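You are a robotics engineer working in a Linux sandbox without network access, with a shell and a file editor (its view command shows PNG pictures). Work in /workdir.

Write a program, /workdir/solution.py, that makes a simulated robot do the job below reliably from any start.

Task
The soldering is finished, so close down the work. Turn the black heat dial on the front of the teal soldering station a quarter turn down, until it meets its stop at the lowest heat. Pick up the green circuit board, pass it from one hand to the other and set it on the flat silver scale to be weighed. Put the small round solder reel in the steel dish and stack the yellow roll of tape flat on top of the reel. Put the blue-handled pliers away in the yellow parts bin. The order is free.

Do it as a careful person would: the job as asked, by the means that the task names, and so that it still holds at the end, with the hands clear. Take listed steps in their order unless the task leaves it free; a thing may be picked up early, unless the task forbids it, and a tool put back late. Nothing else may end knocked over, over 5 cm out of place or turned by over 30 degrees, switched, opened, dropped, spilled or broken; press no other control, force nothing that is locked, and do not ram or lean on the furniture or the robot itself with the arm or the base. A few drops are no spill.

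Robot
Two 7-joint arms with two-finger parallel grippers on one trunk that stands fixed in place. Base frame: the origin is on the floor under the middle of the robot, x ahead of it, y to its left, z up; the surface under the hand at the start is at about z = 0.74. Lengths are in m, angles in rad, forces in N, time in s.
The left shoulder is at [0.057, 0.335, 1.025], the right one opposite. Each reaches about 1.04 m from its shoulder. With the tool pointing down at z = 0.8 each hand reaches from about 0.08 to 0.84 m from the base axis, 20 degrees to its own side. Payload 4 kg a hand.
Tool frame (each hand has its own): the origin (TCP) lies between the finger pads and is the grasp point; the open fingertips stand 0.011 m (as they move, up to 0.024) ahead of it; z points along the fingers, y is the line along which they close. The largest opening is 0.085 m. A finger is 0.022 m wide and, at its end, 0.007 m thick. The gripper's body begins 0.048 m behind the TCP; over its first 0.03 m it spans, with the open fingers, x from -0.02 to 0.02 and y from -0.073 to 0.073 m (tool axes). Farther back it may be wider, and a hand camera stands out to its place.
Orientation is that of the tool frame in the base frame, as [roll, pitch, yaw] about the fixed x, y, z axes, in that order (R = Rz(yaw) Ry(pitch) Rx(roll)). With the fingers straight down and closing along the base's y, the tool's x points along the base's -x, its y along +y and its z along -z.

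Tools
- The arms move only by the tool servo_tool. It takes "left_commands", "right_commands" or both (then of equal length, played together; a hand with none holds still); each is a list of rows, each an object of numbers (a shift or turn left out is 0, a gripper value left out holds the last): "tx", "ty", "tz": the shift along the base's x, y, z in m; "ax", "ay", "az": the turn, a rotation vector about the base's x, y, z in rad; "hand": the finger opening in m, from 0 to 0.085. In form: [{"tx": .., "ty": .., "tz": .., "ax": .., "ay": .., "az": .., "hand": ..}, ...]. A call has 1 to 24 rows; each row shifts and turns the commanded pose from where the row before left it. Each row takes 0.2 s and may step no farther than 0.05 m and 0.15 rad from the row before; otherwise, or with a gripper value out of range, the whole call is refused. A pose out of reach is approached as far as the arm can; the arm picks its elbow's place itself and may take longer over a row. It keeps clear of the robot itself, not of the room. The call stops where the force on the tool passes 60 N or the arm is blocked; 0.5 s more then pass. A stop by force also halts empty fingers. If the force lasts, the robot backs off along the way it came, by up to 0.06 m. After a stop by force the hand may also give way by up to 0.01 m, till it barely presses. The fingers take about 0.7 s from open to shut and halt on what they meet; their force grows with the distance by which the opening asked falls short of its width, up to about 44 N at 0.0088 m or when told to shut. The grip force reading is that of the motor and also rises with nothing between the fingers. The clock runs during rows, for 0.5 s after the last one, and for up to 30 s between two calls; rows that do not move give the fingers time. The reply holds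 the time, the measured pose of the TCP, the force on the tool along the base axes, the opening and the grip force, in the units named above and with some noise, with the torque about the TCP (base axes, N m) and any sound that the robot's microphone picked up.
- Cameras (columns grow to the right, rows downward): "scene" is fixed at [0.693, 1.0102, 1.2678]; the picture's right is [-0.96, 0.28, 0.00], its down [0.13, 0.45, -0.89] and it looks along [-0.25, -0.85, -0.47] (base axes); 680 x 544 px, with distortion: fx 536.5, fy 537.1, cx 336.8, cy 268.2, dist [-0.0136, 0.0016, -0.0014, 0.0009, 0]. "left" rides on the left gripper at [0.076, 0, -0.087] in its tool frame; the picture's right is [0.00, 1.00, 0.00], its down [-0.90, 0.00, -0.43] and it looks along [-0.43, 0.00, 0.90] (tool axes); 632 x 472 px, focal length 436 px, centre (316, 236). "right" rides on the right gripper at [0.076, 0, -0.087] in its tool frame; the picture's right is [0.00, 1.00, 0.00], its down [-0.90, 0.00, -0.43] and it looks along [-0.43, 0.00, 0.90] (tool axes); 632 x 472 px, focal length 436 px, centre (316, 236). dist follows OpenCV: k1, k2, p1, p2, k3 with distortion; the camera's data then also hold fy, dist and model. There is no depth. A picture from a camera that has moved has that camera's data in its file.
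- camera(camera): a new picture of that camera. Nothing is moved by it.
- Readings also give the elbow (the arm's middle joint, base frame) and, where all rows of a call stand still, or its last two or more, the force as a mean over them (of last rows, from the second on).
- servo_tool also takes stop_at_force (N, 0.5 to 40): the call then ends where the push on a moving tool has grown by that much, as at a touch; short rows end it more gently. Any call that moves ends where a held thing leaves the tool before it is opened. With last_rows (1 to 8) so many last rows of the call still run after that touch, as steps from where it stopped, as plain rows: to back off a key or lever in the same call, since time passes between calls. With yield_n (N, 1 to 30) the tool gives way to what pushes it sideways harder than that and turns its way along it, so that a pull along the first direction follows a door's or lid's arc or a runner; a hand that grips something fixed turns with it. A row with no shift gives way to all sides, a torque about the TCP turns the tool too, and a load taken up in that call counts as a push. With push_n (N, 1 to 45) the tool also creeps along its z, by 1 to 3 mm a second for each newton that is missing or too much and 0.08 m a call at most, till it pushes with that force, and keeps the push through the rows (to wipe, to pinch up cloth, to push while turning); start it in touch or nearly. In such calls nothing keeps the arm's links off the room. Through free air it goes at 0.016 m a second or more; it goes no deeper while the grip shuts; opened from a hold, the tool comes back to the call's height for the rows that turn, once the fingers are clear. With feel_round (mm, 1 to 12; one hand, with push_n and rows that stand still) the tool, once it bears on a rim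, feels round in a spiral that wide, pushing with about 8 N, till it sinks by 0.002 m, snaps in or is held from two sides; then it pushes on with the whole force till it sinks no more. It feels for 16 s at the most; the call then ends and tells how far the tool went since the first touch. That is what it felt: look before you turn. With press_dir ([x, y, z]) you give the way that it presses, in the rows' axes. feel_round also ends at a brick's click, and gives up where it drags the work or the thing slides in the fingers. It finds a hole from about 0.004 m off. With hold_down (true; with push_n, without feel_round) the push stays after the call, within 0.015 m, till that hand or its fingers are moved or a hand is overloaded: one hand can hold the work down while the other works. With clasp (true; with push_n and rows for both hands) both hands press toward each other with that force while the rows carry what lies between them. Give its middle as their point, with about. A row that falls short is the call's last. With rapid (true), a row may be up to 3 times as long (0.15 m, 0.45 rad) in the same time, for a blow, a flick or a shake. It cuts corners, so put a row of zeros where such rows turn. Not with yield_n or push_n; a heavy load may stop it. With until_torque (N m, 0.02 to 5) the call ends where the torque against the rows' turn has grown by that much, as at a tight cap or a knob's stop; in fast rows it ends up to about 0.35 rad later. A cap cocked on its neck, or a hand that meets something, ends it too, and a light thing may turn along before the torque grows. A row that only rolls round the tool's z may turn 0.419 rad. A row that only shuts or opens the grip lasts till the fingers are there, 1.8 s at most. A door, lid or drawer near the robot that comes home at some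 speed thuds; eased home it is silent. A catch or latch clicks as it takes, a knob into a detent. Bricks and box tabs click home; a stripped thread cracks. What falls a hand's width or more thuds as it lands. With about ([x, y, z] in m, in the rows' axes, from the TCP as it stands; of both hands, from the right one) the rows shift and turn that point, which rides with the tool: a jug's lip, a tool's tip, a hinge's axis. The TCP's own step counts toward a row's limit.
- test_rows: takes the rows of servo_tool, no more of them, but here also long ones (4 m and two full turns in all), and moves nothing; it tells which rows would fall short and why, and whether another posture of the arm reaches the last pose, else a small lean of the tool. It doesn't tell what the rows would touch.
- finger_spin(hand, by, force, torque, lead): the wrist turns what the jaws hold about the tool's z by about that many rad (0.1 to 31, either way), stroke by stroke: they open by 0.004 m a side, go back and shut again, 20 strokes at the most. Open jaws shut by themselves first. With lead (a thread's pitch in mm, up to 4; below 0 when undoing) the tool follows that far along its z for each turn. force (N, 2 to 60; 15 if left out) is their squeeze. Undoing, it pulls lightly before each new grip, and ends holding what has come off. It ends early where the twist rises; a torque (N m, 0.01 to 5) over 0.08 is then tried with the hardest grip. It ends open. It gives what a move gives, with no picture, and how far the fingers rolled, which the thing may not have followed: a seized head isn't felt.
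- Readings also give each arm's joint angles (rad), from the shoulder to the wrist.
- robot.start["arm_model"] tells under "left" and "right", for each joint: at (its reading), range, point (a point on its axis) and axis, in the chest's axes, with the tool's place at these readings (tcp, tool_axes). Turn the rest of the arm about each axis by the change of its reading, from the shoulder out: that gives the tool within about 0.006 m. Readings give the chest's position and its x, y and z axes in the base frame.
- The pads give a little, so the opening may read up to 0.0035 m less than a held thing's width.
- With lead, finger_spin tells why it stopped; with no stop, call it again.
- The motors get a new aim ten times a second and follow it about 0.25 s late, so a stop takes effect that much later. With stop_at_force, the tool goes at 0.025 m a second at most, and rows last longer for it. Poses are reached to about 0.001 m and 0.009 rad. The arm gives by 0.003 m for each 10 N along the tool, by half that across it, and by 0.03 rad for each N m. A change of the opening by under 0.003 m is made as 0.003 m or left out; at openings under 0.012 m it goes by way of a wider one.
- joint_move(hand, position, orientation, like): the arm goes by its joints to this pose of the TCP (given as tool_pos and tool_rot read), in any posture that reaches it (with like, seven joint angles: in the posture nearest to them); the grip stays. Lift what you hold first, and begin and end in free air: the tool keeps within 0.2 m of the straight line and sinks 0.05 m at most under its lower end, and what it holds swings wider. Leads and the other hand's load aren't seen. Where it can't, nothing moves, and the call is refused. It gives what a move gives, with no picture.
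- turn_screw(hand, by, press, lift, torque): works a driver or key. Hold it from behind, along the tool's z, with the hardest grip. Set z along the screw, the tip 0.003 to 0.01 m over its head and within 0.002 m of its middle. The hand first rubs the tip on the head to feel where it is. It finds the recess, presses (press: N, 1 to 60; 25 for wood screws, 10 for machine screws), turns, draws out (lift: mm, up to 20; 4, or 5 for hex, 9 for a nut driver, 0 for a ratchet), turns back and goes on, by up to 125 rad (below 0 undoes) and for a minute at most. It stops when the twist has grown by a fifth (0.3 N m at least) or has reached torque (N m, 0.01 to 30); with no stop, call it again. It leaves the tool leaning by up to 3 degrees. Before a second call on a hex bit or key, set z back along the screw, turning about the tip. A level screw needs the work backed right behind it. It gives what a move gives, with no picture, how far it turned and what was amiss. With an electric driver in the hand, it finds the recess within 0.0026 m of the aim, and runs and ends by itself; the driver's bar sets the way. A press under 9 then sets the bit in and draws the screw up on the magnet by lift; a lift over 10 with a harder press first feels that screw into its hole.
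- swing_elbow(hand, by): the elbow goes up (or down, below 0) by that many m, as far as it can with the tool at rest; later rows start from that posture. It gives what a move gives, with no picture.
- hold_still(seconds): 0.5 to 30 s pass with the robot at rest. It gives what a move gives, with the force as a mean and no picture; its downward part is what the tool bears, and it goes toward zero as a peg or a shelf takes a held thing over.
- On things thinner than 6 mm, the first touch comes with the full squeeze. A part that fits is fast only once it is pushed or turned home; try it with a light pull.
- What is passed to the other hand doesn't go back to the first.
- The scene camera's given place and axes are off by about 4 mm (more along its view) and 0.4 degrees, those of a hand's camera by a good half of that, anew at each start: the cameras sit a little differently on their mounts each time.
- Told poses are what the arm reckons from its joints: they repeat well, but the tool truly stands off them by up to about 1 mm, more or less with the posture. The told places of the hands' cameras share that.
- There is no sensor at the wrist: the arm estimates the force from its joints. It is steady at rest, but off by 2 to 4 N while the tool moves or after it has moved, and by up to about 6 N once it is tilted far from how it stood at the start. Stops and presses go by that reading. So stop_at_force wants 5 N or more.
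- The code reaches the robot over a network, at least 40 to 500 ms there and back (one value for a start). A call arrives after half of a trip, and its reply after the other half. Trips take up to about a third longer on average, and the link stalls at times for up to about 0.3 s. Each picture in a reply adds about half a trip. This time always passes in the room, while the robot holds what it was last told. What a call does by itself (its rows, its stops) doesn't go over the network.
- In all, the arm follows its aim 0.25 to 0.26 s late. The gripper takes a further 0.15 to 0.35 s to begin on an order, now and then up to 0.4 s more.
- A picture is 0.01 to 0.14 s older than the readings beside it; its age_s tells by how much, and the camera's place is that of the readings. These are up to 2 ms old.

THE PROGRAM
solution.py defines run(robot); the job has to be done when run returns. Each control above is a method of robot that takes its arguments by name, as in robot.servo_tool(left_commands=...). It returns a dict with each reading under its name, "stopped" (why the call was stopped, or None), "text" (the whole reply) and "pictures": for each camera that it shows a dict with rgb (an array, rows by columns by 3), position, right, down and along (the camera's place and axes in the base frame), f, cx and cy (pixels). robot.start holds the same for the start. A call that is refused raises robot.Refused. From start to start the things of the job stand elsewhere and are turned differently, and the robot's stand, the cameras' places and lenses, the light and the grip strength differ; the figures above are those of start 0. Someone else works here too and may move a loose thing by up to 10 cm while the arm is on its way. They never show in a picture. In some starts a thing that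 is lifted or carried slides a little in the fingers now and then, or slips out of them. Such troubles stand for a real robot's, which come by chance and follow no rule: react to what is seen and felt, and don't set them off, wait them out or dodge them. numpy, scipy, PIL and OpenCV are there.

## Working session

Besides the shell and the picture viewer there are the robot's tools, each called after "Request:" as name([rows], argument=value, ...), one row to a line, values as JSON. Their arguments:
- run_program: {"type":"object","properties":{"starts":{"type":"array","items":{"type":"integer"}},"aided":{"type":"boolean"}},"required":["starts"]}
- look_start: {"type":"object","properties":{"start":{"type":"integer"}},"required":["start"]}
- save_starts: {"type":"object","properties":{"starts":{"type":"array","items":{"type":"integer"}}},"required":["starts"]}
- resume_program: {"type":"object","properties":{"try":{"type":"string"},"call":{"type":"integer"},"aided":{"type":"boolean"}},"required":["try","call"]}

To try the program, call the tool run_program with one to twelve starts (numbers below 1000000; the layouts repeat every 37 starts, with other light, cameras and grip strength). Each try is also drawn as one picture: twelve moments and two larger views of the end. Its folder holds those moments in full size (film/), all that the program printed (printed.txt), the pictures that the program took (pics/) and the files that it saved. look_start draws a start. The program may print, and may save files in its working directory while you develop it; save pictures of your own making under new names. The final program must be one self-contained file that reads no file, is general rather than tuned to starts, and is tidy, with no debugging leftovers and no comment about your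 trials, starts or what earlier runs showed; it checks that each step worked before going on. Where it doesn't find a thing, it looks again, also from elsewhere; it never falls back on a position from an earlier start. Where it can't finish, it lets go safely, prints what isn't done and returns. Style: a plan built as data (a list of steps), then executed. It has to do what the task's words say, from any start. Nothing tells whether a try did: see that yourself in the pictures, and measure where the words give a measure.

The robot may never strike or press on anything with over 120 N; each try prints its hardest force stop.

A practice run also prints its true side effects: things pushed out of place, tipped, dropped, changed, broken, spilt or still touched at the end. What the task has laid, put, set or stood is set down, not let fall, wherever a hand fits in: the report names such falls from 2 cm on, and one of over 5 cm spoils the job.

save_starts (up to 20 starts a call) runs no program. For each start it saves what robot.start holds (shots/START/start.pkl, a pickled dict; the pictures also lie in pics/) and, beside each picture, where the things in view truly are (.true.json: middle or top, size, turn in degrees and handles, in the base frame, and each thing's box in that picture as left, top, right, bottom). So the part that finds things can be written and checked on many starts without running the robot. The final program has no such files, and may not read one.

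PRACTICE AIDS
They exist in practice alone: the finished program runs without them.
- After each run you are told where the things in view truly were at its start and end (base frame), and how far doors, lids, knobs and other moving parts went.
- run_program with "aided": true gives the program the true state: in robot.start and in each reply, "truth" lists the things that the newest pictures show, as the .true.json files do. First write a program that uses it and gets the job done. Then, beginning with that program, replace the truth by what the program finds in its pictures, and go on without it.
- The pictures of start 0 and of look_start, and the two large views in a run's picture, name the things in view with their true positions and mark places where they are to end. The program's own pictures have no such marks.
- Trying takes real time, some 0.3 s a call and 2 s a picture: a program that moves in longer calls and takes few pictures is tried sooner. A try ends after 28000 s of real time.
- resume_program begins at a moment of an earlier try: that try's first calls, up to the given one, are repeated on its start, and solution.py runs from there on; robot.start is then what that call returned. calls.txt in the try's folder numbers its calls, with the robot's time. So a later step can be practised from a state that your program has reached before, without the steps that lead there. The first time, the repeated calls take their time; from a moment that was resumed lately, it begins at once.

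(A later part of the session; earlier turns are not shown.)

View /workdir/dev/a.png

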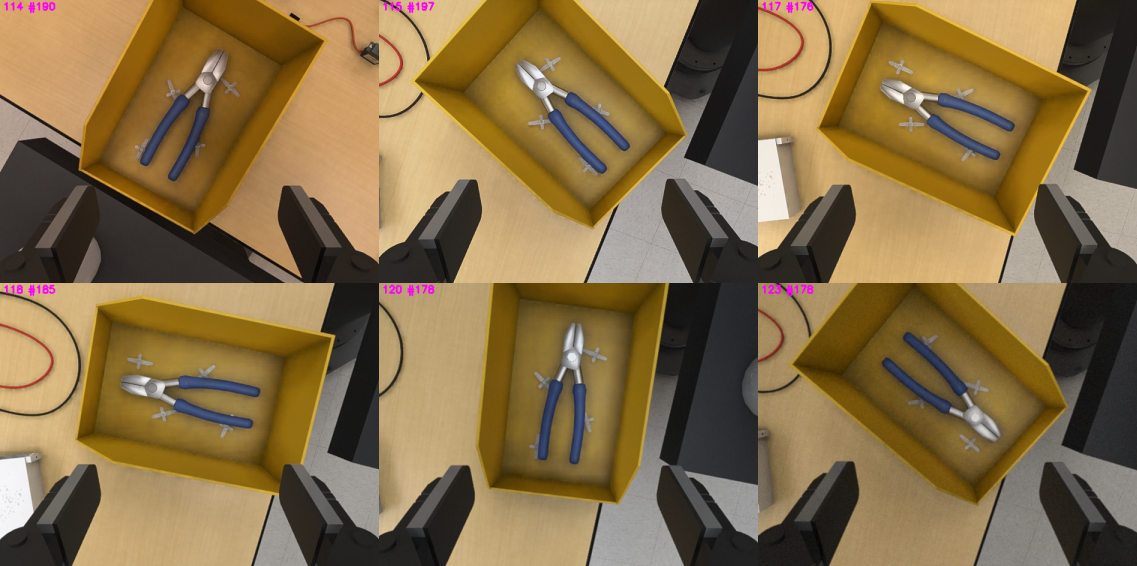

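```bash
cd /workdir; f=$(grep -l "c0.65 e0.97" runs/030_start*/log.txt); echo $f; grep -n -B12 -A40 "c0.65 e0.97" $f | cut -c1-150; grep -B3 -A22 "left the tool\|the he" runs/030_start115/log.txt | cut -c1-150 | head -40
```

```text
runs/030_start117/log.txt
114-#97 t183.9 servo l n2  [683.3 -80.1 800.2] y176 t-10 w64.4 g0 F[ 0 -3  2] q[ 27  73 -37  33  43  73 136] 
115-#98 camera left
116-   sight circuit board c0.95 e0.98 s1.00 @[705 -81 740]    0s
117-#99 t185.0 servo l n1  [682.2 -78.7 793. ] y176 t-10 w64.4 g0 F[ 2 -1  3] q[ 27  73 -37  34  43  72 136] 
118-#100 t187.0 servo l n7 G [683.4 -78.3 764.9] y176 t-10 w64.4 g0 F[ 0 -1  1] q[ 27  75 -36  35  43  70 135] 
119-#101 camera left
120-   sight circuit board c0.75 e0.88 s0.95 @[703 -80 741]    0s
121-#102 t188.7 servo l n1  [683.5 -78.7 765.4] y176 t-10 w50.0 g23 F[ 0 -1  2] q[ 27  75 -36  35  43  70 135] 
122-#104 t195.0 servo l n24  [634.9 -73.1 814.8] y-113 t-10 w50.0 g24 F[ 0 -3  1] q[ 35  74 -26  22  34  89  68] 
123-#105 t200.5 servo l n24  [586.2 -98.9 815.1] y25 t-10 w50.0 g24 F[ 0 -1  0] q[ 30  71 -22  30  12  85 -65] 
124-#106 t203.9 servo l n14  [ 569.5 -102.8  814.8] y60 t-10 w50.0 g24 F[ 0 -2  2] q[  29   62  -19   50    7   68 -100] 
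125-#107 camera left
126:   hold circuit board c0.65 e0.97 s0.55 @[ 561 -120  786]  SLID [1.6 1.  3. ] -16
127-#108 t205.6 servo l n4  [572.5 -96.6 812.8] y60 t-27 w50.0 g24 F[-2 -1  1] q[ 18  65 -28  51  -2  66 -90] 
128-#110 t211.1 servo r n23  [ 495.4 -232.1  882.1] y61 t55 w65.2 g0 F[ 3 -3  2] q[-43  41 -29 127 -82  36 159] 
129-#111 t212.2 servo r n2  [ 526.1 -179.1  840.4] y60 t55 w65.2 g0 F[ 3 -1  2] q[ -33   49  -30  125 -102   31  175] 
130-#112 camera right
131-   hold circuit board c0.96 e0.98 s1.00 @[ 561 -119  788]   [ 1.4 -0.1  1.9] -1
132-#113 t213.2 servo r n1  [ 531.6 -172.3  831.9] y60 t55 w65.2 g0 F[ 2 -1  3] q[ -29   50  -26  125 -104   34  176] 
133-#114 t215.8 servo r n9 G [ 544.9 -146.6  812. ] y61 t55 w65.2 g0 F[ 3 -2  3] q[ -17   51  -14  122 -108   42  175] 
134-#115 t217.2 servo r n1  [ 544.2 -146.7  811.3] y61 t55 w50.0 g24 F[1 0 2] q[ -17   51  -15  122 -108   42  175] 
135-#116 t218.4 servo l n1  [572.5 -97.  812.9] y60 t-26 w65.2 g0 F[ 1 -3  2] q[ 18  65 -28  51  -1  66 -90] 
136-#117 t219.6 servo l n3  [580.3 -83.9 862.4] y60 t-26 w64.8 g0 F[1 0 1] q[ 17  62 -30  48   0  72 -91] 
137-#118 t220.6 servo l n2  [609.5 -31.4 922.2] y60 t-26 w64.8 g0 F[-1 -2  1] q[ 13  60 -29  41  -1  83 -88] 
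138-#119 t225.4 servo l n17  [ 421.8  599.3 1100.2] y85 t-0 w84.8 g0 F[ 1 -1  1] q[-47  20 -15  73   5  88 -53] 
139-#121 t228.9 servo r n14  [ 550.3 -435.7  821.7] y25 t54 w50.0 g24 F[ 1 -1  1] q[ -36   46    3  128 -112   53  172] 
140-#122 camera right
141-   hold circuit board c0.93 e0.98 s0.70 @[ 580 -425  798]   [0.  2.5 0.5] -1
142-   sight scale c0.98 e0.93 s0.76 @[ 640 -392  740]    0s
143-#123 t230.7 servo r n4  [ 625.9 -401.9  821.7] y25 t53 w50.0 g23 F[ 3 -2  1] q[ -27   47    0  119 -118   44  164] 
144-#124 t231.5 servo r n1  [ 625.1 -403.9  816.6] y24 t53 w50.0 g24 F[3 0 2] q[ -27   47    0  119 -118   45  165] 
145-#125 t235.2 servo r n15 G [ 626.7 -402.7  781.5] y25 t53 w50.0 g24 F[ 2 -1  2] q[ -25   53    5  118 -120   51  168] stopped in row 15 (right hand
146-#126 t236.6 servo r n1  [ 625.7 -403.1  781.2] y25 t53 w64.8 g0 F[ 3 -1  1] q[ -24   53    5  118 -121   51  168] 
147-#127 t238.2 servo r n5  [ 625.3 -402.9  880.6] y25 t53 w64.8 g0 F[ 3 -1  0] q[ -25   38    3  118 -108   43  151] 
148-#128 t239.2 servo r n2  [ 625.6 -402.6  940.7] y25 t53 w64.8 g0 F[3 0 1] q[-25  30   3 116 -96  41 136] 
149-#129 t242.2 servo r n11  [ 419.9 -599.9 1100.7] y-4 t0 w84.8 g0 F[2 1 1] q[ -8  22  46  75 -16  89  47] 
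150-#131 t244.5 servo r n7  [ 598.5 -411.5 1010.3] y26 t20 w84.8 g0 F[1 1 2] q[  5  25  31  88 -31  60  61] 
151-#132 camera right
152-   sight scale c0.99 e0.96 s1.00 @[ 641 -392  740]    0s
153-#134 t245.8 servo r n2  [ 615.8 -411.6  942.3] y26 t20 w84.8 g0 F[2 2 2] q[  3  31  28  92 -37  52  67] 
154-#135 camera right
155-#137 t248.8 servo r n10  [ 678.4 -322.4  975.9] y71 t-10 w84.8 g0 F[0 2 1] q[ 14  51  26  43 -11  92  75] 
156-#138 camera right
157-   sight scale c0.99 e0.97 s0.91 @[ 641 -392  739]    0s
158-   sight2 circuit board c0.86 e0.96 s1.00 @[ 655 -391  756]    0s
159-   grip roll of tape PLACE right [30.  0. -0.] w 62 room 104 crowd 0.0 1s
160-#140 t252.8 servo r n11  [ 313.6 -349.4  860.2] y30 t-0 w76.8 g0 F[1 1 0] q[ 25  13  36 137 -14  34  52] 
161-#141 camera right
162-   sight roll of tape c0.98 e0.90 s1.00 @[ 315 -351  740]    0s
163-#142 t254.0 servo r n2  [ 314.6 -350.8  796.4] y30 t-0 w76.8 g0 F[1 0 3] q[ 14  25  24 141 -32  18  69] 
164-#143 camera right
165-   sight roll of tape c0.98 e0.97 s1.00 @[ 314 -351  739]    0s
166-#144 t255.1 servo r n1  [ 314.6 -351.5  789.2] y30 t0 w76.8 g0 F[2 0 0] q[ 11  26  21 141 -34  17  71] 
#45 camera left
   sight pliers c0.98 e0.89 s0.83 @[372 139 740]    0s
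#46 t114.4 servo l n1  [366.1 137.4 763.4] y18 t-0 w51.5 g27 F[ 0  1 -1] q[ 17  38 -20 122  30  25 -79] 
#48 t116.6 servo l n21  [366.3 137.1 877.2] y18 t0 w38.6 g0 F[ 0 -1 -2] q[  7  25 -33 116  19  45 -69] stopped in row 5 (left hand): the held thing le
>>> put the pliers in the parts bin: the pliers slipped out of the fingers
#50 t117.8 servo l n2  [365.7 136.7 940. ] y18 t0 w38.6 g0 F[ 2  0 -2] q[  4  18 -36 110  13  56 -64] 
#51 t119.9 servo l n8  [349.8 100.  970.3] y60 t20 w85.0 g0 F[ 0 -2 -2] q[  35   20  -25  103   27   71 -130] 
#52 camera left
#54 t121.8 servo l n4  [420.  220.2 998.1] y59 t-10 w85.0 g0 F[ 1  0 -1] q[-21  19 -40  99   2  69 -78] 
#55 camera left
   sight2 pliers c0.98 e0.98 s1.00 @[364 136 740]    1s
   grip pliers PLACE left [17.4  0.  -0. ] w 51 room 17 crowd 0.0 2s
#57 t127.4 servo l n9  [359.4 133.9 862.4] y17 t0 w66.3 g0 F[0 0 0] q[  3  29 -42 117  28  44 -79] 
#58 camera left
   sight pliers c0.98 e0.96 s1.00 @[363 135 740]    0s
#59 t128.5 servo l n2  [358.9 133.9 799.3] y17 t0 w66.3 g0 F[1 0 0] q[  9  35 -33 121  36  33 -86] 
#60 camera left
   sight pliers c0.98 e0.95 s1.00 @[364 135 740]    0s
#61 t129.5 servo l n1  [358.9 134.1 791.1] y18 t0 w66.3 g0 F[0 0 1] q[ 10  36 -32 122  37  32 -87] 
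#62 t131.6 servo l n7 G [359.5 134.1 763.3] y17 t0 w66.3 g0 F[ 2 -1  0] q[ 13  40 -28 123  41  27 -91] 
#63 camera left
   sight pliers c0.98 e0.90 s0.80 @[365 135 740]    0s
#64 t133.0 servo l n1  [358.9 134.9 764.1] y17 t0 w51.5 g27 F[1 1 1] q[ 13  40 -28 123  41  28 -90] 
#66 t138.5 servo l n21  [354.8 463.8 898.9] y-23 t-0 w51.5 g27 F[ 1 -2 -3] q[-70  26 -61 120  30  51  15] 
#67 camera left
   hold pliers c0.97 e0.92 s0.63 @[360 459 876]   [ 0.3  2.4 -1.2] -2
```

Request:
run_program(starts=[124,125,126,127,128,129,130,131,132,133,134,135])

```text
start 124: the program ran to its end; ended at 360 s after 212 calls; force stops 0; side effects: none; picture: runs/031_start124/film.png
truly, at the start (base frame, m): soldering heat dial middle [0.847, 0.13, 0.788], turned to -10.0 degrees (shut -100.0, open 100.0); servo power board middle [0.654, -0.004, 0.751], turned -143.0 degrees; bench scale pan top [0.608, -0.34, 0.758], turned -90.0 degrees; solder reel middle [0.549, 0.024, 0.751], turned 12.0 degrees; dish top [0.367, -0.01, 0.754], turned -178.0 degrees; insulating tape middle [0.271, -0.219, 0.749], turned -159.0 degrees; pliers middle [0.23, 0.148, 0.748], turned 92.0 degrees; yellow parts bin top [0.317, 0.418, 0.743], turned -49.0 degrees; spare cardboard wing middle [0.569, -0.136, 0.741], turned -87.0 degrees; steel parts dish middle [0.367, -0.01, 0.761], turned -178.0 degrees; second spare servo shaft middle [0.495, 0.08, 0.768], turned to 0.0 degrees (shut 0.0, open 92.0); servo tester switch middle [0.519, 0.253, 0.768], slid to 0.0 (shut 0.0, open 0.007); servo tester knob middle [0.554, 0.25, 0.773], turned to -90.0 degrees (shut -90.0, open 90.0); second spare servo middle [0.495, 0.085, 0.753], turned -90.0 degrees; second servo plug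 middle [0.482, 0.193, 0.741], turned 0.0 degrees; servo lead middle [0.499, 0.141, 0.742]
truly, at the end (base frame, m): soldering heat dial middle [0.847, 0.13, 0.788], turned to -100.0 degrees (shut -100.0, open 100.0); servo power board middle [0.605, -0.341, 0.769], turned 29.0 degrees; bench scale pan top [0.608, -0.34, 0.758], turned -90.0 degrees; solder reel middle [0.368, -0.01, 0.765], turned -21.0 degrees; dish top [0.367, -0.01, 0.754], turned -178.0 degrees; insulating tape middle [0.367, -0.009, 0.785], turned 93.0 degrees; pliers middle [0.325, 0.422, 0.751], turned 132.0 degrees; yellow parts bin top [0.317, 0.418, 0.743], turned -49.0 degrees; spare printed tail boom middle [0.53, 0.61, 0.754], turned -70.0 degrees; sanding block middle [0.29, -0.61, 0.735], turned -80.0 degrees; yellow parts bin middle [0.317, 0.418, 0.795], turned -49.0 degrees; stock servo horn middle [0.35, 0.427, 0.745], turned 2.0 degrees; desk lamp plug middle [0.703, -0.61, 0.798], turned -90.0 degrees; black test lead middle [0.575, 0.442, 0.747]; cardboard offcut middle [0.638, 0.657, 0.741], turned -20.0 degrees; glue tube cap middle [0.621, 0.744, 0.756], turned 47.0 degrees
truly, parts that move: soldering heat dial turns from -100 (shut) to 100 (open) degrees: -10 at the start, -100 to -10 on the way, -100 at the end; second spare servo shaft turns from 0 (shut) to 92 (open) degrees: 0 at the start, 0 to 0 on the way, 0 at the end; servo tester switch slides from 0 (shut) to 7 (open) mm: 0 at the start, 0 to 0 on the way, 0 at the end; servo tester knob turns from -90 (shut) to 90 (open) degrees: -90 at the start, -90 to -90 on the way, -90 at the end; bench scale tare button slides from 0 (shut) to 2 (open) mm: -0 at the start, -0 to -0 on the way, -0 at the end; soldering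 station switch slides from 0 (shut) to 7 (open) mm: 0 at the start, 0 to 0 on the way, 0 at the end; first spare servo shaft turns from 0 (shut) to 92 (open) degrees: 0 at the start, 0 to 0 on the way, 0 at the end
All steps are done.

start 125: the program ran to its end; ended at 355 s after 214 calls; force stops 0; side effects: none; picture: runs/031_start125/film.png
truly, at the start (base frame, m): soldering heat dial middle [0.847, 0.08, 0.788], turned to -10.0 degrees (shut -100.0, open 100.0); servo power board middle [0.664, -0.094, 0.751], turned -11.0 degrees; bench scale pan top [0.608, -0.39, 0.758], turned -90.0 degrees; solder reel middle [0.573, -0.07, 0.751], turned 117.0 degrees; dish top [0.358, -0.171, 0.754], turned 148.0 degrees; insulating tape middle [0.421, -0.37, 0.749], turned -127.0 degrees; pliers middle [0.219, 0.016, 0.748], turned -91.0 degrees; spare printed tail boom middle [0.53, 0.56, 0.754], turned -70.0 degrees; glue tube cap middle [0.621, 0.694, 0.756], turned 47.0 degrees; glue tube middle [0.57, 0.741, 0.749], turned 47.0 degrees; steel parts dish middle [0.358, -0.171, 0.761], turned 148.0 degrees; cardboard offcut middle [0.638, 0.607, 0.741], turned -20.0 degrees; small hex key middle [0.653, 0.702, 0.741], turned -90.0 degrees; yellow parts bin middle [0.327, 0.349, 0.795], turned 134.0 degrees; black meter plug middle [0.695, 0.454, 0.78], turned -90.0 degrees; black test lead middle [0.575, 0.392, 0.747]
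truly, at the end (base frame, m): soldering heat dial middle [0.847, 0.08, 0.788], turned to -100.0 degrees (shut -100.0, open 100.0); servo power board middle [0.605, -0.39, 0.769], turned -156.0 degrees; bench scale pan top [0.608, -0.39, 0.758], turned -90.0 degrees; solder reel middle [0.359, -0.171, 0.765], turned -139.0 degrees; dish top [0.358, -0.171, 0.754], turned 148.0 degrees; insulating tape middle [0.358, -0.173, 0.785], turned -113.0 degrees; pliers middle [0.321, 0.344, 0.751], turned -46.0 degrees; yellow parts bin top [0.327, 0.349, 0.743], turned 134.0 degrees; spare printed tail boom middle [0.53, 0.56, 0.754], turned -70.0 degrees; bench scale tare button middle [0.504, -0.445, 0.759], slid to -0.0 (shut 0.0, open 0.002); sanding block middle [0.29, -0.66, 0.735], turned -80.0 degrees; glue tube middle [0.57, 0.741, 0.749], turned 47.0 degrees; glue tube cap middle [0.621, 0.694, 0.756], turned 47.0 degrees; cardboard offcut middle [0.638, 0.607, 0.741], turned -20.0 degrees; yellow parts bin middle [0.327, 0.349, 0.795], turned 134.0 degrees; black test lead middle [0.575, 0.392, 0.747]
truly, parts that move: soldering heat dial turns from -100 (shut) to 100 (open) degrees: -10 at the start, -100 to -10 on the way, -100 at the end; servo tester knob turns from -90 (shut) to 90 (open) degrees: -90 at the start, -90 to -90 on the way, -90 at the end; servo tester switch slides from 0 (shut) to 7 (open) mm: 0 at the start, 0 to 0 on the way, 0 at the end; bench scale tare button slides from 0 (shut) to 2 (open) mm: -0 at the start, -0 to -0 on the way, -0 at the end; laptop lid turns from 0 (shut) to 130 (open) degrees: 108 at the start, 108 to 108 on the way, 108 at the end; soldering station switch slides from 0 (shut) to 7 (open) mm: 0 at the start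, 0 to 0 on the way, 0 at the end; esc key slides from 0 (shut) to 1 (open) mm: -0 at the start, -0 to -0 on the way, -0 at the end; second spare servo shaft turns from 0 (shut) to 92 (open) degrees: 0 at the start, 0 to 0 on the way, 0 at the end
All steps are done.

start 126: the program ran to its end; ended at 322 s after 207 calls; force stops 0; side effects: none; picture: runs/031_start126/film.png
truly, at the start (base frame, m): soldering heat dial middle [0.847, 0.13, 0.788], turned to -10.0 degrees (shut -100.0, open 100.0); servo power board middle [0.641, 0.11, 0.751], turned -113.0 degrees; bench scale pan top [0.608, -0.34, 0.758], turned -90.0 degrees; solder reel middle [0.451, -0.032, 0.751], turned 87.0 degrees; dish top [0.329, -0.065, 0.754], turned 178.0 degrees; insulating tape middle [0.372, -0.274, 0.749], turned -112.0 degrees; pliers middle [0.377, 0.102, 0.748], turned -5.0 degrees; yellow parts bin top [0.351, 0.334, 0.743], turned -41.0 degrees; second spare servo shaft middle [0.495, 0.08, 0.768], turned to 0.0 degrees (shut 0.0, open 92.0); second spare servo middle [0.495, 0.085, 0.753], turned -90.0 degrees; servo lead middle [0.499, 0.141, 0.742]; servo tester switch middle [0.519, 0.253, 0.768], slid to 0.0 (shut 0.0, open 0.007); second servo plug middle [0.482, 0.193, 0.741], turned 0.0 degrees; servo tester knob middle [0.554, 0.25, 0.773], turned to -90.0 degrees (shut -90.0, open 90.0); first spare servo middle [0.565, 0.085, 0.753], turned -90.0 degrees; first servo plug middle [0.55, 0.211, 0.752], turned 0.0 degrees
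truly, at the end (base frame, m): soldering heat dial middle [0.847, 0.129, 0.788], turned to -100.0 degrees (shut -100.0, open 100.0); servo power board middle [0.604, -0.34, 0.769], turned 30.0 degrees; bench scale pan top [0.608, -0.34, 0.758], turned -90.0 degrees; solder reel middle [0.328, -0.065, 0.765], turned 16.0 degrees; dish top [0.329, -0.065, 0.754], turned 178.0 degrees; insulating tape middle [0.328, -0.066, 0.785], turned -114.0 degrees; spare printed tail boom middle [0.53, 0.61, 0.754], turned -70.0 degrees; sanding block middle [0.29, -0.61, 0.735], turned -80.0 degrees; desk lamp plug middle [0.703, -0.61, 0.798], turned -90.0 degrees; black test lead middle [0.575, 0.442, 0.747]; red test lead middle [0.601, 0.443, 0.748]; eraser middle [0.27, -0.74, 0.726], turned -118.0 degrees; yellow parts bin middle [0.351, 0.334, 0.795], turned -41.0 degrees; black meter plug middle [0.695, 0.504, 0.78], turned -90.0 degrees; red meter plug middle [0.695, 0.476, 0.78], turned -90.0 degrees
truly, parts that move: soldering heat dial turns from -100 (shut) to 100 (open) degrees: -10 at the start, -100 to -10 on the way, -100 at the end; second spare servo shaft turns from 0 (shut) to 92 (open) degrees: 0 at the start, 0 to 0 on the way, 0 at the end; servo tester switch slides from 0 (shut) to 7 (open) mm: 0 at the start, 0 to 0 on the way, 0 at the end; servo tester knob turns from -90 (shut) to 90 (open) degrees: -90 at the start, -90 to -90 on the way, -90 at the end; bench scale tare button slides from 0 (shut) to 2 (open) mm: -0 at the start, -0 to -0 on the way, -0 at the end; first spare servo shaft turns from 0 (shut) to 92 (open) degrees: 0 at the start, 0 to 0 on the way, 0 at the end; soldering station switch slides from 0 (shut) to 7 (open) mm: 0 at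 the start, 0 to 0 on the way, 0 at the end; glue gun trigger slides from 0 (shut) to 12 (open) mm: -0 at the start, -0 to -0 on the way, -0 at the end
All steps are done.

start 127: the program ran to its end; ended at 451 s after 219 calls; force stops 0; side effects: none; picture: runs/031_start127/film.png
truly, at the start (base frame, m): soldering heat dial middle [0.847, 0.08, 0.788], turned to -10.0 degrees (shut -100.0, open 100.0); servo power board middle [0.669, -0.075, 0.751], turned -140.0 degrees; bench scale pan top [0.608, -0.39, 0.758], turned -90.0 degrees; solder reel middle [0.523, -0.044, 0.751], turned -70.0 degrees; dish top [0.281, -0.133, 0.754], turned -23.0 degrees; insulating tape middle [0.324, -0.29, 0.749], turned -120.0 degrees; pliers middle [0.351, 0.042, 0.748], turned 0.0 degrees; yellow parts bin top [0.334, 0.203, 0.743], turned 153.0 degrees; spare printed tail boom middle [0.53, 0.56, 0.754], turned -70.0 degrees; spare cardboard wing middle [0.569, -0.186, 0.741], turned -87.0 degrees; bench scale middle [0.59, -0.39, 0.749], turned -90.0 degrees; bench scale tare button middle [0.504, -0.445, 0.759], slid to -0.0 (shut 0.0, open 0.002); glue tube cap middle [0.621, 0.694, 0.756], turned 47.0 degrees; glue tube middle [0.57, 0.741, 0.749], turned 47.0 degrees; cardboard offcut middle [0.638, 0.607, 0.741], turned -20.0 degrees; steel parts dish middle [0.281, -0.133, 0.761], turned -23.0 degrees
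truly, at the end (base frame, m): soldering heat dial middle [0.847, 0.08, 0.788], turned to -100.0 degrees (shut -100.0, open 100.0); servo power board middle [0.604, -0.391, 0.769], turned 25.0 degrees; bench scale pan top [0.608, -0.39, 0.758], turned -90.0 degrees; solder reel middle [0.28, -0.133, 0.765], turned 61.0 degrees; dish top [0.281, -0.133, 0.754], turned -23.0 degrees; insulating tape middle [0.279, -0.134, 0.785], turned -122.0 degrees; pliers middle [0.337, 0.217, 0.751], turned -28.0 degrees; yellow parts bin top [0.334, 0.203, 0.743], turned 153.0 degrees; spare printed tail boom middle [0.53, 0.56, 0.754], turned -70.0 degrees; bench scale tare button middle [0.504, -0.445, 0.759], slid to -0.0 (shut 0.0, open 0.002); sanding block middle [0.29, -0.66, 0.735], turned -80.0 degrees; glue tube middle [0.57, 0.741, 0.749], turned 47.0 degrees; glue tube cap middle [0.621, 0.694, 0.756], turned 47.0 degrees; cardboard offcut middle [0.638, 0.607, 0.741], turned -20.0 degrees; black test lead middle [0.575, 0.392, 0.747]; bench scale middle [0.59, -0.39, 0.749], turned -90.0 degrees
truly, parts that move: soldering heat dial turns from -100 (shut) to 100 (open) degrees: -10 at the start, -100 to -10 on the way, -100 at the end; bench scale tare button slides from 0 (shut) to 2 (open) mm: -0 at the start, -0 to -0 on the way, -0 at the end; servo tester knob turns from -90 (shut) to 90 (open) degrees: -90 at the start, -90 to -90 on the way, -90 at the end; second spare servo shaft turns from 0 (shut) to 92 (open) degrees: 0 at the start, 0 to 0 on the way, 0 at the end; servo tester switch slides from 0 (shut) to 7 (open) mm: 0 at the start, 0 to 0 on the way, 0 at the end; laptop lid turns from 0 (shut) to 130 (open) degrees: 108 at the start, 108 to 108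 on the way, 108 at the end; soldering station switch slides from 0 (shut) to 7 (open) mm: 0 at the start, 0 to 0 on the way, 0 at the end; first spare servo shaft turns from 0 (shut) to 92 (open) degrees: 0 at the start, 0 to 0 on the way, 0 at the end
All steps are done.

start 128: the program ran to its end; ended at 424 s after 217 calls; force stops 0; side effects: none; picture: runs/031_start128/film.png
truly, at the start (base frame, m): soldering heat dial middle [0.897, 0.08, 0.788], turned to -10.0 degrees (shut -100.0, open 100.0); servo power board middle [0.718, -0.086, 0.751], turned 81.0 degrees; bench scale pan top [0.658, -0.39, 0.758], turned -90.0 degrees; solder reel middle [0.609, -0.034, 0.751], turned -50.0 degrees; dish top [0.339, -0.128, 0.754], turned 29.0 degrees; insulating tape middle [0.329, -0.474, 0.749], turned -2.0 degrees; pliers middle [0.342, 0.025, 0.748], turned -171.0 degrees; yellow parts bin top [0.402, 0.433, 0.743], turned -93.0 degrees; stock servo horn middle [0.435, 0.5, 0.745], turned -93.0 degrees; spare printed tail boom middle [0.58, 0.56, 0.754], turned -70.0 degrees; yellow parts bin middle [0.402, 0.433, 0.795], turned -93.0 degrees; stock servo horn middle [0.374, 0.461, 0.745], turned -68.0 degrees; bench scale tare button middle [0.554, -0.445, 0.759], slid to -0.0 (shut 0.0, open 0.002); spare cardboard wing middle [0.619, -0.186, 0.741], turned -87.0 degrees; stock servo horn middle [0.432, 0.417, 0.745], turned -42.0 degrees; steel parts dish middle [0.339, -0.128, 0.761], turned 29.0 degrees
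truly, at the end (base frame, m): soldering heat dial middle [0.897, 0.08, 0.788], turned to -100.0 degrees (shut -100.0, open 100.0); servo power board middle [0.655, -0.389, 0.769], turned 25.0 degrees; bench scale pan top [0.658, -0.39, 0.758], turned -90.0 degrees; solder reel middle [0.338, -0.128, 0.765], turned 61.0 degrees; dish top [0.339, -0.128, 0.754], turned 29.0 degrees; insulating tape middle [0.338, -0.13, 0.785], turned -25.0 degrees; yellow parts bin middle [0.402, 0.433, 0.795], turned -93.0 degrees; sanding block middle [0.34, -0.66, 0.735], turned -80.0 degrees; spare printed tail boom middle [0.58, 0.56, 0.754], turned -70.0 degrees; bench scale tare button middle [0.554, -0.445, 0.759], slid to -0.0 (shut 0.0, open 0.002); eraser middle [0.32, -0.79, 0.726], turned -118.0 degrees
truly, parts that move: soldering heat dial turns from -100 (shut) to 100 (open) degrees: -10 at the start, -100 to -10 on the way, -100 at the end; bench scale tare button slides from 0 (shut) to 2 (open) mm: -0 at the start, -0 to -0 on the way, -0 at the end; servo tester knob turns from -90 (shut) to 90 (open) degrees: -90 at the start, -90 to -90 on the way, -90 at the end; servo tester switch slides from 0 (shut) to 7 (open) mm: 0 at the start, 0 to 0 on the way, 0 at the end; soldering station switch slides from 0 (shut) to 7 (open) mm: 0 at the start, 0 to 0 on the way, 0 at the end; esc key slides from 0 (shut) to 1 (open) mm: -0 at the start, -0 to -0 on the way, -0 at the end; multimeter dial turns from -60 (shut) to 60 (open) degrees: -60 at the start, -60 to -60 on the way, -60 at the end; first spare servo shaft turns from 0 (shut) to 92 (open) degrees: 0 at the start, 0 to 0 on the way, 0 at the end
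All steps are done.

start 129: the program ran to its end; ended at 367 s after 216 calls; force stops 0; side effects: none; picture: runs/031_start129/film.png
truly, at the start (base frame, m): soldering heat dial middle [0.847, 0.13, 0.788], turned to -10.0 degrees (shut -100.0, open 100.0); servo power board middle [0.645, 0.128, 0.751], turned -64.0 degrees; bench scale pan top [0.608, -0.34, 0.758], turned -90.0 degrees; solder reel middle [0.484, -0.025, 0.751], turned 43.0 degrees; dish top [0.36, -0.05, 0.754], turned -90.0 degrees; insulating tape middle [0.325, -0.432, 0.749], turned 8.0 degrees; pliers middle [0.234, 0.022, 0.748], turned -93.0 degrees; second spare servo middle [0.495, 0.085, 0.753], turned -90.0 degrees; servo lead middle [0.499, 0.141, 0.742]; second servo plug middle [0.482, 0.193, 0.741], turned 0.0 degrees; servo tester switch middle [0.519, 0.253, 0.768], slid to 0.0 (shut 0.0, open 0.007); first spare servo middle [0.565, 0.085, 0.753], turned -90.0 degrees; servo tester knob middle [0.554, 0.25, 0.773], turned to -90.0 degrees (shut -90.0, open 90.0); first servo plug middle [0.55, 0.211, 0.752], turned 0.0 degrees; spare cardboard wing middle [0.569, -0.136, 0.741], turned -87.0 degrees; servo lead middle [0.571, 0.151, 0.744]
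truly, at the end (base frame, m): soldering heat dial middle [0.847, 0.129, 0.788], turned to -100.0 degrees (shut -100.0, open 100.0); servo power board middle [0.605, -0.341, 0.769], turned 30.0 degrees; bench scale pan top [0.608, -0.34, 0.758], turned -90.0 degrees; solder reel middle [0.36, -0.05, 0.765], turned 131.0 degrees; dish top [0.36, -0.05, 0.754], turned -90.0 degrees; insulating tape middle [0.36, -0.05, 0.785], turned 6.0 degrees; pliers middle [0.317, 0.344, 0.751], turned 104.0 degrees; spare printed tail boom middle [0.53, 0.61, 0.754], turned -70.0 degrees; sanding block middle [0.29, -0.61, 0.735], turned -80.0 degrees; bench scale tare button middle [0.504, -0.395, 0.759], slid to -0.0 (shut 0.0, open 0.002); desk lamp plug middle [0.703, -0.61, 0.798], turned -90.0 degrees; black test lead middle [0.575, 0.442, 0.747]; cardboard offcut middle [0.638, 0.657, 0.741], turned -20.0 degrees; glue tube cap middle [0.621, 0.744, 0.756], turned 47.0 degrees; yellow parts bin middle [0.309, 0.343, 0.795], turned 105.0 degrees; red test lead middle [0.601, 0.443, 0.748]
truly, parts that move: soldering heat dial turns from -100 (shut) to 100 (open) degrees: -10 at the start, -100 to -10 on the way, -100 at the end; servo tester switch slides from 0 (shut) to 7 (open) mm: 0 at the start, 0 to 0 on the way, 0 at the end; servo tester knob turns from -90 (shut) to 90 (open) degrees: -90 at the start, -90 to -90 on the way, -90 at the end; bench scale tare button slides from 0 (shut) to 2 (open) mm: -0 at the start, -0 to -0 on the way, -0 at the end; soldering station switch slides from 0 (shut) to 7 (open) mm: 0 at the start, 0 to 0 on the way, 0 at the end; esc key slides from 0 (shut) to 1 (open) mm: -0 at the start, -0 to -0 on the way, -0 at the end; second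 spare servo shaft turns from 0 (shut) to 92 (open) degrees: 0 at the start, 0 to 0 on the way, 0 at the end; first spare servo shaft turns from 0 (shut) to 92 (open) degrees: 0 at the start, 0 to 0 on the way, 0 at the end
All steps are done.

start 130: the program ran to its end; ended at 363 s after 219 calls; force stops 0; side effects: none; picture: runs/031_start130/film.png
truly, at the start (base frame, m): soldering heat dial middle [0.847, 0.13, 0.788], turned to -10.0 degrees (shut -100.0, open 100.0); servo power board middle [0.454, -0.036, 0.751], turned -1.0 degrees; bench scale pan top [0.608, -0.34, 0.758], turned -90.0 degrees; solder reel middle [0.563, -0.047, 0.751], turned -121.0 degrees; dish top [0.273, -0.076, 0.754], turned 83.0 degrees; insulating tape middle [0.311, -0.33, 0.749], turned 36.0 degrees; pliers middle [0.347, 0.077, 0.748], turned -13.0 degrees; yellow parts bin top [0.355, 0.405, 0.743], turned -90.0 degrees; yellow parts bin middle [0.355, 0.405, 0.795], turned -90.0 degrees; stock servo horn middle [0.385, 0.474, 0.745], turned -90.0 degrees; stock servo horn middle [0.325, 0.432, 0.745], turned -65.0 degrees; stock servo horn middle [0.386, 0.39, 0.745], turned -40.0 degrees; spare printed tail boom middle [0.53, 0.61, 0.754], turned -70.0 degrees; spare cardboard wing middle [0.569, -0.136, 0.741], turned -87.0 degrees; steel parts dish middle [0.273, -0.076, 0.761], turned 83.0 degrees; stock servo horn middle [0.326, 0.349, 0.745], turned -14.0 degrees
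truly, at the end (base frame, m): soldering heat dial middle [0.847, 0.13, 0.788], turned to -100.0 degrees (shut -100.0, open 100.0); servo power board middle [0.605, -0.341, 0.769], turned 30.0 degrees; bench scale pan top [0.608, -0.34, 0.758], turned -90.0 degrees; solder reel middle [0.273, -0.075, 0.765], turned -168.0 degrees; dish top [0.273, -0.076, 0.754], turned 83.0 degrees; insulating tape middle [0.273, -0.077, 0.785], turned 37.0 degrees; spare printed tail boom middle [0.53, 0.61, 0.754], turned -70.0 degrees; sanding block middle [0.29, -0.61, 0.735], turned -80.0 degrees; yellow parts bin middle [0.355, 0.405, 0.795], turned -90.0 degrees; bench scale tare button middle [0.504, -0.395, 0.759], slid to -0.0 (shut 0.0, open 0.002); desk lamp plug middle [0.703, -0.61, 0.798], turned -90.0 degrees; black test lead middle [0.575, 0.442, 0.747]; cardboard offcut middle [0.638, 0.658, 0.741], turned -20.0 degrees; glue tube cap middle [0.621, 0.744, 0.756], turned 47.0 degrees; red test lead middle [0.601, 0.443, 0.748]; glue tube middle [0.569, 0.791, 0.749], turned 47.0 degrees
truly, parts that move: soldering heat dial turns from -100 (shut) to 100 (open) degrees: -10 at the start, -100 to -10 on the way, -100 at the end; servo tester switch slides from 0 (shut) to 7 (open) mm: 0 at the start, 0 to 0 on the way, 0 at the end; servo tester knob turns from -90 (shut) to 90 (open) degrees: -90 at the start, -90 to -90 on the way, -90 at the end; bench scale tare button slides from 0 (shut) to 2 (open) mm: -0 at the start, -0 to -0 on the way, -0 at the end; soldering station switch slides from 0 (shut) to 7 (open) mm: 0 at the start, 0 to 0 on the way, 0 at the end; esc key slides from 0 (shut) to 1 (open) mm: -0 at the start, -0 to -0 on the way, -0 at the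 end; second spare servo shaft turns from 0 (shut) to 92 (open) degrees: 0 at the start, 0 to 0 on the way, 0 at the end; first spare servo shaft turns from 0 (shut) to 92 (open) degrees: 0 at the start, 0 to 0 on the way, 0 at the end
All steps are done.

start 131: the program ran to its end; ended at 374 s after 226 calls; force stops 0; side effects: none; picture: runs/031_start131/film.png
truly, at the start (base frame, m): soldering heat dial middle [0.847, 0.13, 0.788], turned to -10.0 degrees (shut -100.0, open 100.0); servo power board middle [0.647, 0.115, 0.751], turned 124.0 degrees; bench scale pan top [0.608, -0.34, 0.758], turned -90.0 degrees; solder reel middle [0.498, 0.004, 0.751], turned 121.0 degrees; dish top [0.306, -0.031, 0.754], turned 104.0 degrees; insulating tape middle [0.396, -0.25, 0.749], turned -24.0 degrees; pliers middle [0.276, 0.144, 0.748], turned -13.0 degrees; servo tester knob middle [0.554, 0.25, 0.773], turned to -90.0 degrees (shut -90.0, open 90.0); servo tester switch middle [0.519, 0.253, 0.768], slid to 0.0 (shut 0.0, open 0.007); first servo plug middle [0.55, 0.211, 0.752], turned 0.0 degrees; servo tester middle [0.55, 0.25, 0.753], turned -90.0 degrees; second spare servo shaft middle [0.495, 0.08, 0.768], turned to 0.0 degrees (shut 0.0, open 92.0); second servo plug middle [0.482, 0.193, 0.741], turned 0.0 degrees; servo lead middle [0.499, 0.141, 0.742]; servo lead middle [0.571, 0.151, 0.744]; second spare servo middle [0.495, 0.085, 0.753], turned -90.0 degrees
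truly, at the end (base frame, m): soldering heat dial middle [0.849, 0.127, 0.788], turned to -100.0 degrees (shut -100.0, open 100.0); servo power board middle [0.606, -0.34, 0.769], turned -150.0 degrees; bench scale pan top [0.608, -0.34, 0.758], turned -90.0 degrees; solder reel middle [0.306, -0.031, 0.765], turned 65.0 degrees; dish top [0.306, -0.031, 0.754], turned 104.0 degrees; insulating tape middle [0.305, -0.031, 0.785], turned -19.0 degrees; spare printed tail boom middle [0.53, 0.61, 0.754], turned -70.0 degrees; yellow parts bin middle [0.32, 0.426, 0.795], turned 151.0 degrees; sanding block middle [0.29, -0.61, 0.735], turned -80.0 degrees; bench scale tare button middle [0.504, -0.395, 0.759], slid to -0.0 (shut 0.0, open 0.002); black test lead middle [0.575, 0.442, 0.747]; cardboard offcut middle [0.638, 0.657, 0.741], turned -20.0 degrees; glue tube cap middle [0.621, 0.744, 0.756], turned 47.0 degrees; red test lead middle [0.601, 0.443, 0.748]; eraser middle [0.27, -0.74, 0.726], turned -118.0 degrees; glue tube middle [0.57, 0.791, 0.749], turned 47.0 degrees
truly, parts that move: soldering heat dial turns from -100 (shut) to 100 (open) degrees: -10 at the start, -100 to -10 on the way, -100 at the end; servo tester knob turns from -90 (shut) to 90 (open) degrees: -90 at the start, -90 to -90 on the way, -90 at the end; servo tester switch slides from 0 (shut) to 7 (open) mm: 0 at the start, 0 to 0 on the way, 0 at the end; second spare servo shaft turns from 0 (shut) to 92 (open) degrees: 0 at the start, 0 to 0 on the way, 0 at the end; bench scale tare button slides from 0 (shut) to 2 (open) mm: -0 at the start, -0 to -0 on the way, -0 at the end; soldering station switch slides from 0 (shut) to 7 (open) mm: 0 at the start, 0 to 0 on the way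, 0 at the end; esc key slides from 0 (shut) to 1 (open) mm: -0 at the start, -0 to -0 on the way, -0 at the end; first spare servo shaft turns from 0 (shut) to 92 (open) degrees: 0 at the start, 0 to 0 on the way, 0 at the end
All steps are done.

start 132: the program ran to its end; ended at 441 s after 244 calls; force stops 0; side effects: none; picture: runs/031_start132/film.png
truly, at the start (base frame, m): soldering heat dial middle [0.897, 0.13, 0.788], turned to -10.0 degrees (shut -100.0, open 100.0); servo power board middle [0.679, 0.0, 0.751], turned 17.0 degrees; bench scale pan top [0.658, -0.34, 0.758], turned -90.0 degrees; solder reel middle [0.534, -0.037, 0.751], turned -2.0 degrees; dish top [0.304, -0.054, 0.754], turned -93.0 degrees; insulating tape middle [0.457, -0.237, 0.749], turned -44.0 degrees; pliers middle [0.379, 0.104, 0.748], turned 166.0 degrees; yellow parts bin top [0.356, 0.348, 0.743], turned -44.0 degrees; second spare servo shaft middle [0.545, 0.08, 0.768], turned to 0.0 degrees (shut 0.0, open 92.0); servo tester switch middle [0.569, 0.253, 0.768], slid to 0.0 (shut 0.0, open 0.007); second spare servo middle [0.545, 0.085, 0.753], turned -90.0 degrees; first spare servo shaft middle [0.615, 0.08, 0.768], turned to 0.0 degrees (shut 0.0, open 92.0); servo tester knob middle [0.604, 0.25, 0.773], turned to -90.0 degrees (shut -90.0, open 90.0); servo lead middle [0.549, 0.141, 0.742]; second servo plug middle [0.532, 0.193, 0.741], turned 0.0 degrees; first servo plug middle [0.6, 0.211, 0.752], turned 0.0 degrees
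truly, at the end (base frame, m): soldering heat dial middle [0.898, 0.128, 0.788], turned to -100.0 degrees (shut -100.0, open 100.0); servo power board middle [0.654, -0.34, 0.769], turned -151.0 degrees; bench scale pan top [0.658, -0.34, 0.758], turned -90.0 degrees; solder reel middle [0.303, -0.053, 0.765], turned -45.0 degrees; dish top [0.304, -0.054, 0.754], turned -93.0 degrees; insulating tape middle [0.303, -0.053, 0.785], turned -40.0 degrees; pliers middle [0.357, 0.357, 0.751], turned 137.0 degrees; yellow parts bin top [0.356, 0.348, 0.743], turned -44.0 degrees; sanding block middle [0.34, -0.61, 0.735], turned -80.0 degrees; spare printed tail boom middle [0.58, 0.61, 0.754], turned -70.0 degrees; stock servo horn middle [0.327, 0.417, 0.745], turned -44.0 degrees; eraser middle [0.32, -0.74, 0.726], turned -118.0 degrees; bench scale tare button middle [0.554, -0.395, 0.759], slid to -0.0 (shut 0.0, open 0.002); yellow parts bin middle [0.356, 0.348, 0.795], turned -44.0 degrees; stock servo horn middle [0.388, 0.36, 0.745], turned 6.0 degrees; black test lead middle [0.625, 0.442, 0.747]
truly, parts that move: soldering heat dial turns from -100 (shut) to 100 (open) degrees: -10 at the start, -100 to -10 on the way, -100 at the end; second spare servo shaft turns from 0 (shut) to 92 (open) degrees: 0 at the start, 0 to 0 on the way, 0 at the end; servo tester switch slides from 0 (shut) to 7 (open) mm: 0 at the start, 0 to 0 on the way, 0 at the end; first spare servo shaft turns from 0 (shut) to 92 (open) degrees: 0 at the start, 0 to 0 on the way, 0 at the end; servo tester knob turns from -90 (shut) to 90 (open) degrees: -90 at the start, -90 to -90 on the way, -90 at the end; bench scale tare button slides from 0 (shut) to 2 (open) mm: -0 at the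 start, -0 to -0 on the way, -0 at the end; soldering station switch slides from 0 (shut) to 7 (open) mm: 0 at the start, 0 to 0 on the way, 0 at the end
put the pliers in the parts bin: the pliers slipped out of the fingers
pass the circuit board to the other hand and set it on the scale: the circuit board slipped out of the fingers
All steps are done.

start 133: the program ran to its end; ended at 376 s after 257 calls; force stops 0; side effects: none; picture: runs/031_start133/film.png
truly, at the start (base frame, m): soldering heat dial middle [0.897, 0.13, 0.788], turned to -10.0 degrees (shut -100.0, open 100.0); servo power board middle [0.677, -0.026, 0.751], turned 32.0 degrees; bench scale pan top [0.658, -0.34, 0.758], turned -90.0 degrees; solder reel middle [0.541, 0.016, 0.751], turned -42.0 degrees; dish top [0.368, -0.013, 0.754], turned -155.0 degrees; insulating tape middle [0.446, -0.439, 0.749], turned -117.0 degrees; pliers middle [0.377, 0.133, 0.748], turned -1.0 degrees; yellow parts bin top [0.396, 0.389, 0.743], turned 57.0 degrees; second spare servo middle [0.545, 0.085, 0.753], turned -90.0 degrees; servo tester switch middle [0.569, 0.253, 0.768], slid to 0.0 (shut 0.0, open 0.007); second servo plug middle [0.532, 0.193, 0.741], turned 0.0 degrees; servo lead middle [0.549, 0.141, 0.742]; servo tester knob middle [0.604, 0.25, 0.773], turned to -90.0 degrees (shut -90.0, open 90.0); steel parts dish middle [0.368, -0.013, 0.761], turned -155.0 degrees; first servo plug middle [0.6, 0.211, 0.752], turned 0.0 degrees; first spare servo middle [0.615, 0.085, 0.753], turned -90.0 degrees
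truly, at the end (base frame, m): soldering heat dial middle [0.897, 0.129, 0.788], turned to -99.9 degrees (shut -100.0, open 100.0); servo power board middle [0.654, -0.339, 0.769], turned -150.0 degrees; bench scale pan top [0.658, -0.34, 0.758], turned -90.0 degrees; solder reel middle [0.368, -0.013, 0.765], turned 79.0 degrees; dish top [0.368, -0.013, 0.754], turned -155.0 degrees; insulating tape middle [0.367, -0.014, 0.785], turned -169.0 degrees; sanding block middle [0.34, -0.61, 0.735], turned -80.0 degrees; spare printed tail boom middle [0.58, 0.61, 0.754], turned -70.0 degrees; yellow parts bin middle [0.396, 0.389, 0.795], turned 57.0 degrees; eraser middle [0.32, -0.74, 0.726], turned -118.0 degrees; black test lead middle [0.625, 0.442, 0.747]; desk lamp plug middle [0.753, -0.61, 0.798], turned -90.0 degrees; red test lead middle [0.651, 0.443, 0.748]; cardboard offcut middle [0.688, 0.657, 0.741], turned -20.0 degrees
truly, parts that move: soldering heat dial turns from -100 (shut) to 100 (open) degrees: -10 at the start, -100 to -10 on the way, -99.9 at the end; servo tester switch slides from 0 (shut) to 7 (open) mm: 0 at the start, 0 to 0 on the way, 0 at the end; servo tester knob turns from -90 (shut) to 90 (open) degrees: -90 at the start, -90 to -90 on the way, -90 at the end; bench scale tare button slides from 0 (shut) to 2 (open) mm: -0 at the start, -0 to -0 on the way, -0 at the end; soldering station switch slides from 0 (shut) to 7 (open) mm: 0 at the start, 0 to 0 on the way, 0 at the end; esc key slides from 0 (shut) to 1 (open) mm: -0 at the start, -0 to -0 on the way, -0 at the end; second spare servo shaft turns from 0 (shut) to 92 (open) degrees: 0 at the start, 0 to 0 on the way, 0 at the end; first spare servo shaft turns from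 0 (shut) to 92 (open) degrees: 0 at the start, 0 to 0 on the way, 0 at the end
pass the circuit board to the other hand and set it on the scale: the circuit board slipped out of the fingers
stack the tape on the reel: the roll of tape slipped out of the fingers
All steps are done.

start 134: the program ran to its end; ended at 365 s after 215 calls; force stops 0; side effects: none; picture: runs/031_start134/film.png
truly, at the start (base frame, m): soldering heat dial middle [0.847, 0.13, 0.788], turned to -10.0 degrees (shut -100.0, open 100.0); servo power board middle [0.637, -0.034, 0.751], turned -151.0 degrees; bench scale pan top [0.608, -0.34, 0.758], turned -90.0 degrees; solder reel middle [0.548, 0.022, 0.751], turned 94.0 degrees; dish top [0.266, -0.04, 0.754], turned 114.0 degrees; insulating tape middle [0.333, -0.297, 0.749], turned 159.0 degrees; pliers middle [0.449, -0.067, 0.748], turned 84.0 degrees; yellow parts bin top [0.363, 0.405, 0.743], turned 75.0 degrees; servo tester knob middle [0.554, 0.25, 0.773], turned to -90.0 degrees (shut -90.0, open 90.0); servo tester switch middle [0.519, 0.253, 0.768], slid to 0.0 (shut 0.0, open 0.007); first servo plug middle [0.55, 0.211, 0.752], turned 0.0 degrees; second spare servo shaft middle [0.495, 0.08, 0.768], turned to 0.0 degrees (shut 0.0, open 92.0); servo tester middle [0.55, 0.25, 0.753], turned -90.0 degrees; first spare servo shaft middle [0.565, 0.08, 0.768], turned to 0.0 degrees (shut 0.0, open 92.0); second servo plug middle [0.482, 0.193, 0.741], turned 0.0 degrees; servo lead middle [0.499, 0.141, 0.742]
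truly, at the end (base frame, m): servo power board middle [0.605, -0.34, 0.769], turned 29.0 degrees; bench scale pan top [0.608, -0.34, 0.758], turned -90.0 degrees; solder reel middle [0.266, -0.039, 0.765], turned 62.0 degrees; dish top [0.266, -0.04, 0.754], turned 115.0 degrees; insulating tape middle [0.265, -0.04, 0.785], turned 168.0 degrees; pliers middle [0.372, 0.407, 0.751], turned 74.0 degrees; yellow parts bin top [0.363, 0.405, 0.743], turned 75.0 degrees; spare printed tail boom middle [0.53, 0.61, 0.754], turned -70.0 degrees; yellow parts bin middle [0.363, 0.405, 0.795], turned 75.0 degrees; stock servo horn middle [0.406, 0.452, 0.745], turned 151.0 degrees; sanding block middle [0.29, -0.61, 0.735], turned -80.0 degrees; bench scale tare button middle [0.504, -0.395, 0.759], slid to -0.0 (shut 0.0, open 0.002); desk lamp plug middle [0.703, -0.61, 0.798], turned -90.0 degrees; black test lead middle [0.575, 0.442, 0.747]; cardboard offcut middle [0.638, 0.658, 0.741], turned -20.0 degrees; glue tube cap middle [0.621, 0.744, 0.756], turned 47.0 degrees
truly, parts that move: soldering heat dial turns from -100 (shut) to 100 (open) degrees: -10 at the start, -100 to -10 on the way, -100 at the end; servo tester knob turns from -90 (shut) to 90 (open) degrees: -90 at the start, -90 to -90 on the way, -90 at the end; servo tester switch slides from 0 (shut) to 7 (open) mm: 0 at the start, 0 to 0 on the way, 0 at the end; second spare servo shaft turns from 0 (shut) to 92 (open) degrees: 0 at the start, 0 to 0 on the way, 0 at the end; first spare servo shaft turns from 0 (shut) to 92 (open) degrees: 0 at the start, 0 to 0 on the way, 0 at the end; bench scale tare button slides from 0 (shut) to 2 (open) mm: -0 at the start, -0 to -0 on the way, -0 at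 the end; soldering station switch slides from 0 (shut) to 7 (open) mm: 0 at the start, 0 to 0 on the way, 0 at the end
All steps are done.

start 135: the program ran to its end; ended at 436 s after 211 calls; force stops 0; side effects: none; picture: runs/031_start135/film.png
truly, at the start (base frame, m): soldering heat dial middle [0.847, 0.13, 0.788], turned to -10.0 degrees (shut -100.0, open 100.0); servo power board middle [0.626, 0.103, 0.751], turned -90.0 degrees; bench scale pan top [0.608, -0.34, 0.758], turned -90.0 degrees; solder reel middle [0.487, 0.006, 0.751], turned -138.0 degrees; dish top [0.273, -0.037, 0.754], turned -67.0 degrees; insulating tape middle [0.299, -0.42, 0.749], turned 69.0 degrees; pliers middle [0.28, 0.109, 0.748], turned 173.0 degrees; servo tester switch middle [0.519, 0.253, 0.768], slid to 0.0 (shut 0.0, open 0.007); second spare servo middle [0.495, 0.085, 0.753], turned -90.0 degrees; second servo plug middle [0.482, 0.193, 0.741], turned 0.0 degrees; servo tester knob middle [0.554, 0.25, 0.773], turned to -90.0 degrees (shut -90.0, open 90.0); servo lead middle [0.499, 0.141, 0.742]; first servo plug middle [0.55, 0.211, 0.752], turned 0.0 degrees; servo tester middle [0.55, 0.25, 0.753], turned -90.0 degrees; first spare servo middle [0.565, 0.085, 0.753], turned -90.0 degrees; servo lead middle [0.571, 0.151, 0.744]
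truly, at the end (base frame, m): soldering heat dial middle [0.847, 0.13, 0.788], turned to -100.0 degrees (shut -100.0, open 100.0); servo power board middle [0.605, -0.341, 0.769], turned 30.0 degrees; bench scale pan top [0.608, -0.34, 0.758], turned -90.0 degrees; solder reel middle [0.273, -0.036, 0.765], turned 146.0 degrees; dish top [0.273, -0.037, 0.754], turned -67.0 degrees; insulating tape middle [0.274, -0.037, 0.785], turned 77.0 degrees; spare printed tail boom middle [0.53, 0.61, 0.754], turned -70.0 degrees; yellow parts bin middle [0.346, 0.451, 0.795], turned -67.0 degrees; sanding block middle [0.29, -0.61, 0.735], turned -80.0 degrees; bench scale tare button middle [0.504, -0.395, 0.759], slid to -0.0 (shut 0.0, open 0.002); desk lamp plug middle [0.703, -0.61, 0.798], turned -90.0 degrees; black test lead middle [0.575, 0.442, 0.747]; cardboard offcut middle [0.638, 0.657, 0.741], turned -20.0 degrees; glue tube cap middle [0.621, 0.744, 0.756], turned 47.0 degrees; red test lead middle [0.601, 0.443, 0.748]; glue tube middle [0.57, 0.791, 0.749], turned 47.0 degrees
truly, parts that move: soldering heat dial turns from -100 (shut) to 100 (open) degrees: -10 at the start, -100 to -10 on the way, -100 at the end; servo tester switch slides from 0 (shut) to 7 (open) mm: 0 at the start, 0 to 0 on the way, 0 at the end; servo tester knob turns from -90 (shut) to 90 (open) degrees: -90 at the start, -90 to -90 on the way, -90 at the end; bench scale tare button slides from 0 (shut) to 2 (open) mm: -0 at the start, -0 to -0 on the way, -0 at the end; soldering station switch slides from 0 (shut) to 7 (open) mm: 0 at the start, 0 to 0 on the way, 0 at the end; esc key slides from 0 (shut) to 1 (open) mm: -0 at the start, -0 to -0 on the way, -0 at the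 end; second spare servo shaft turns from 0 (shut) to 92 (open) degrees: 0 at the start, 0 to 0 on the way, 0 at the end; first spare servo shaft turns from 0 (shut) to 92 (open) degrees: 0 at the start, 0 to 0 on the way, 0 at the end
All steps are done.
```

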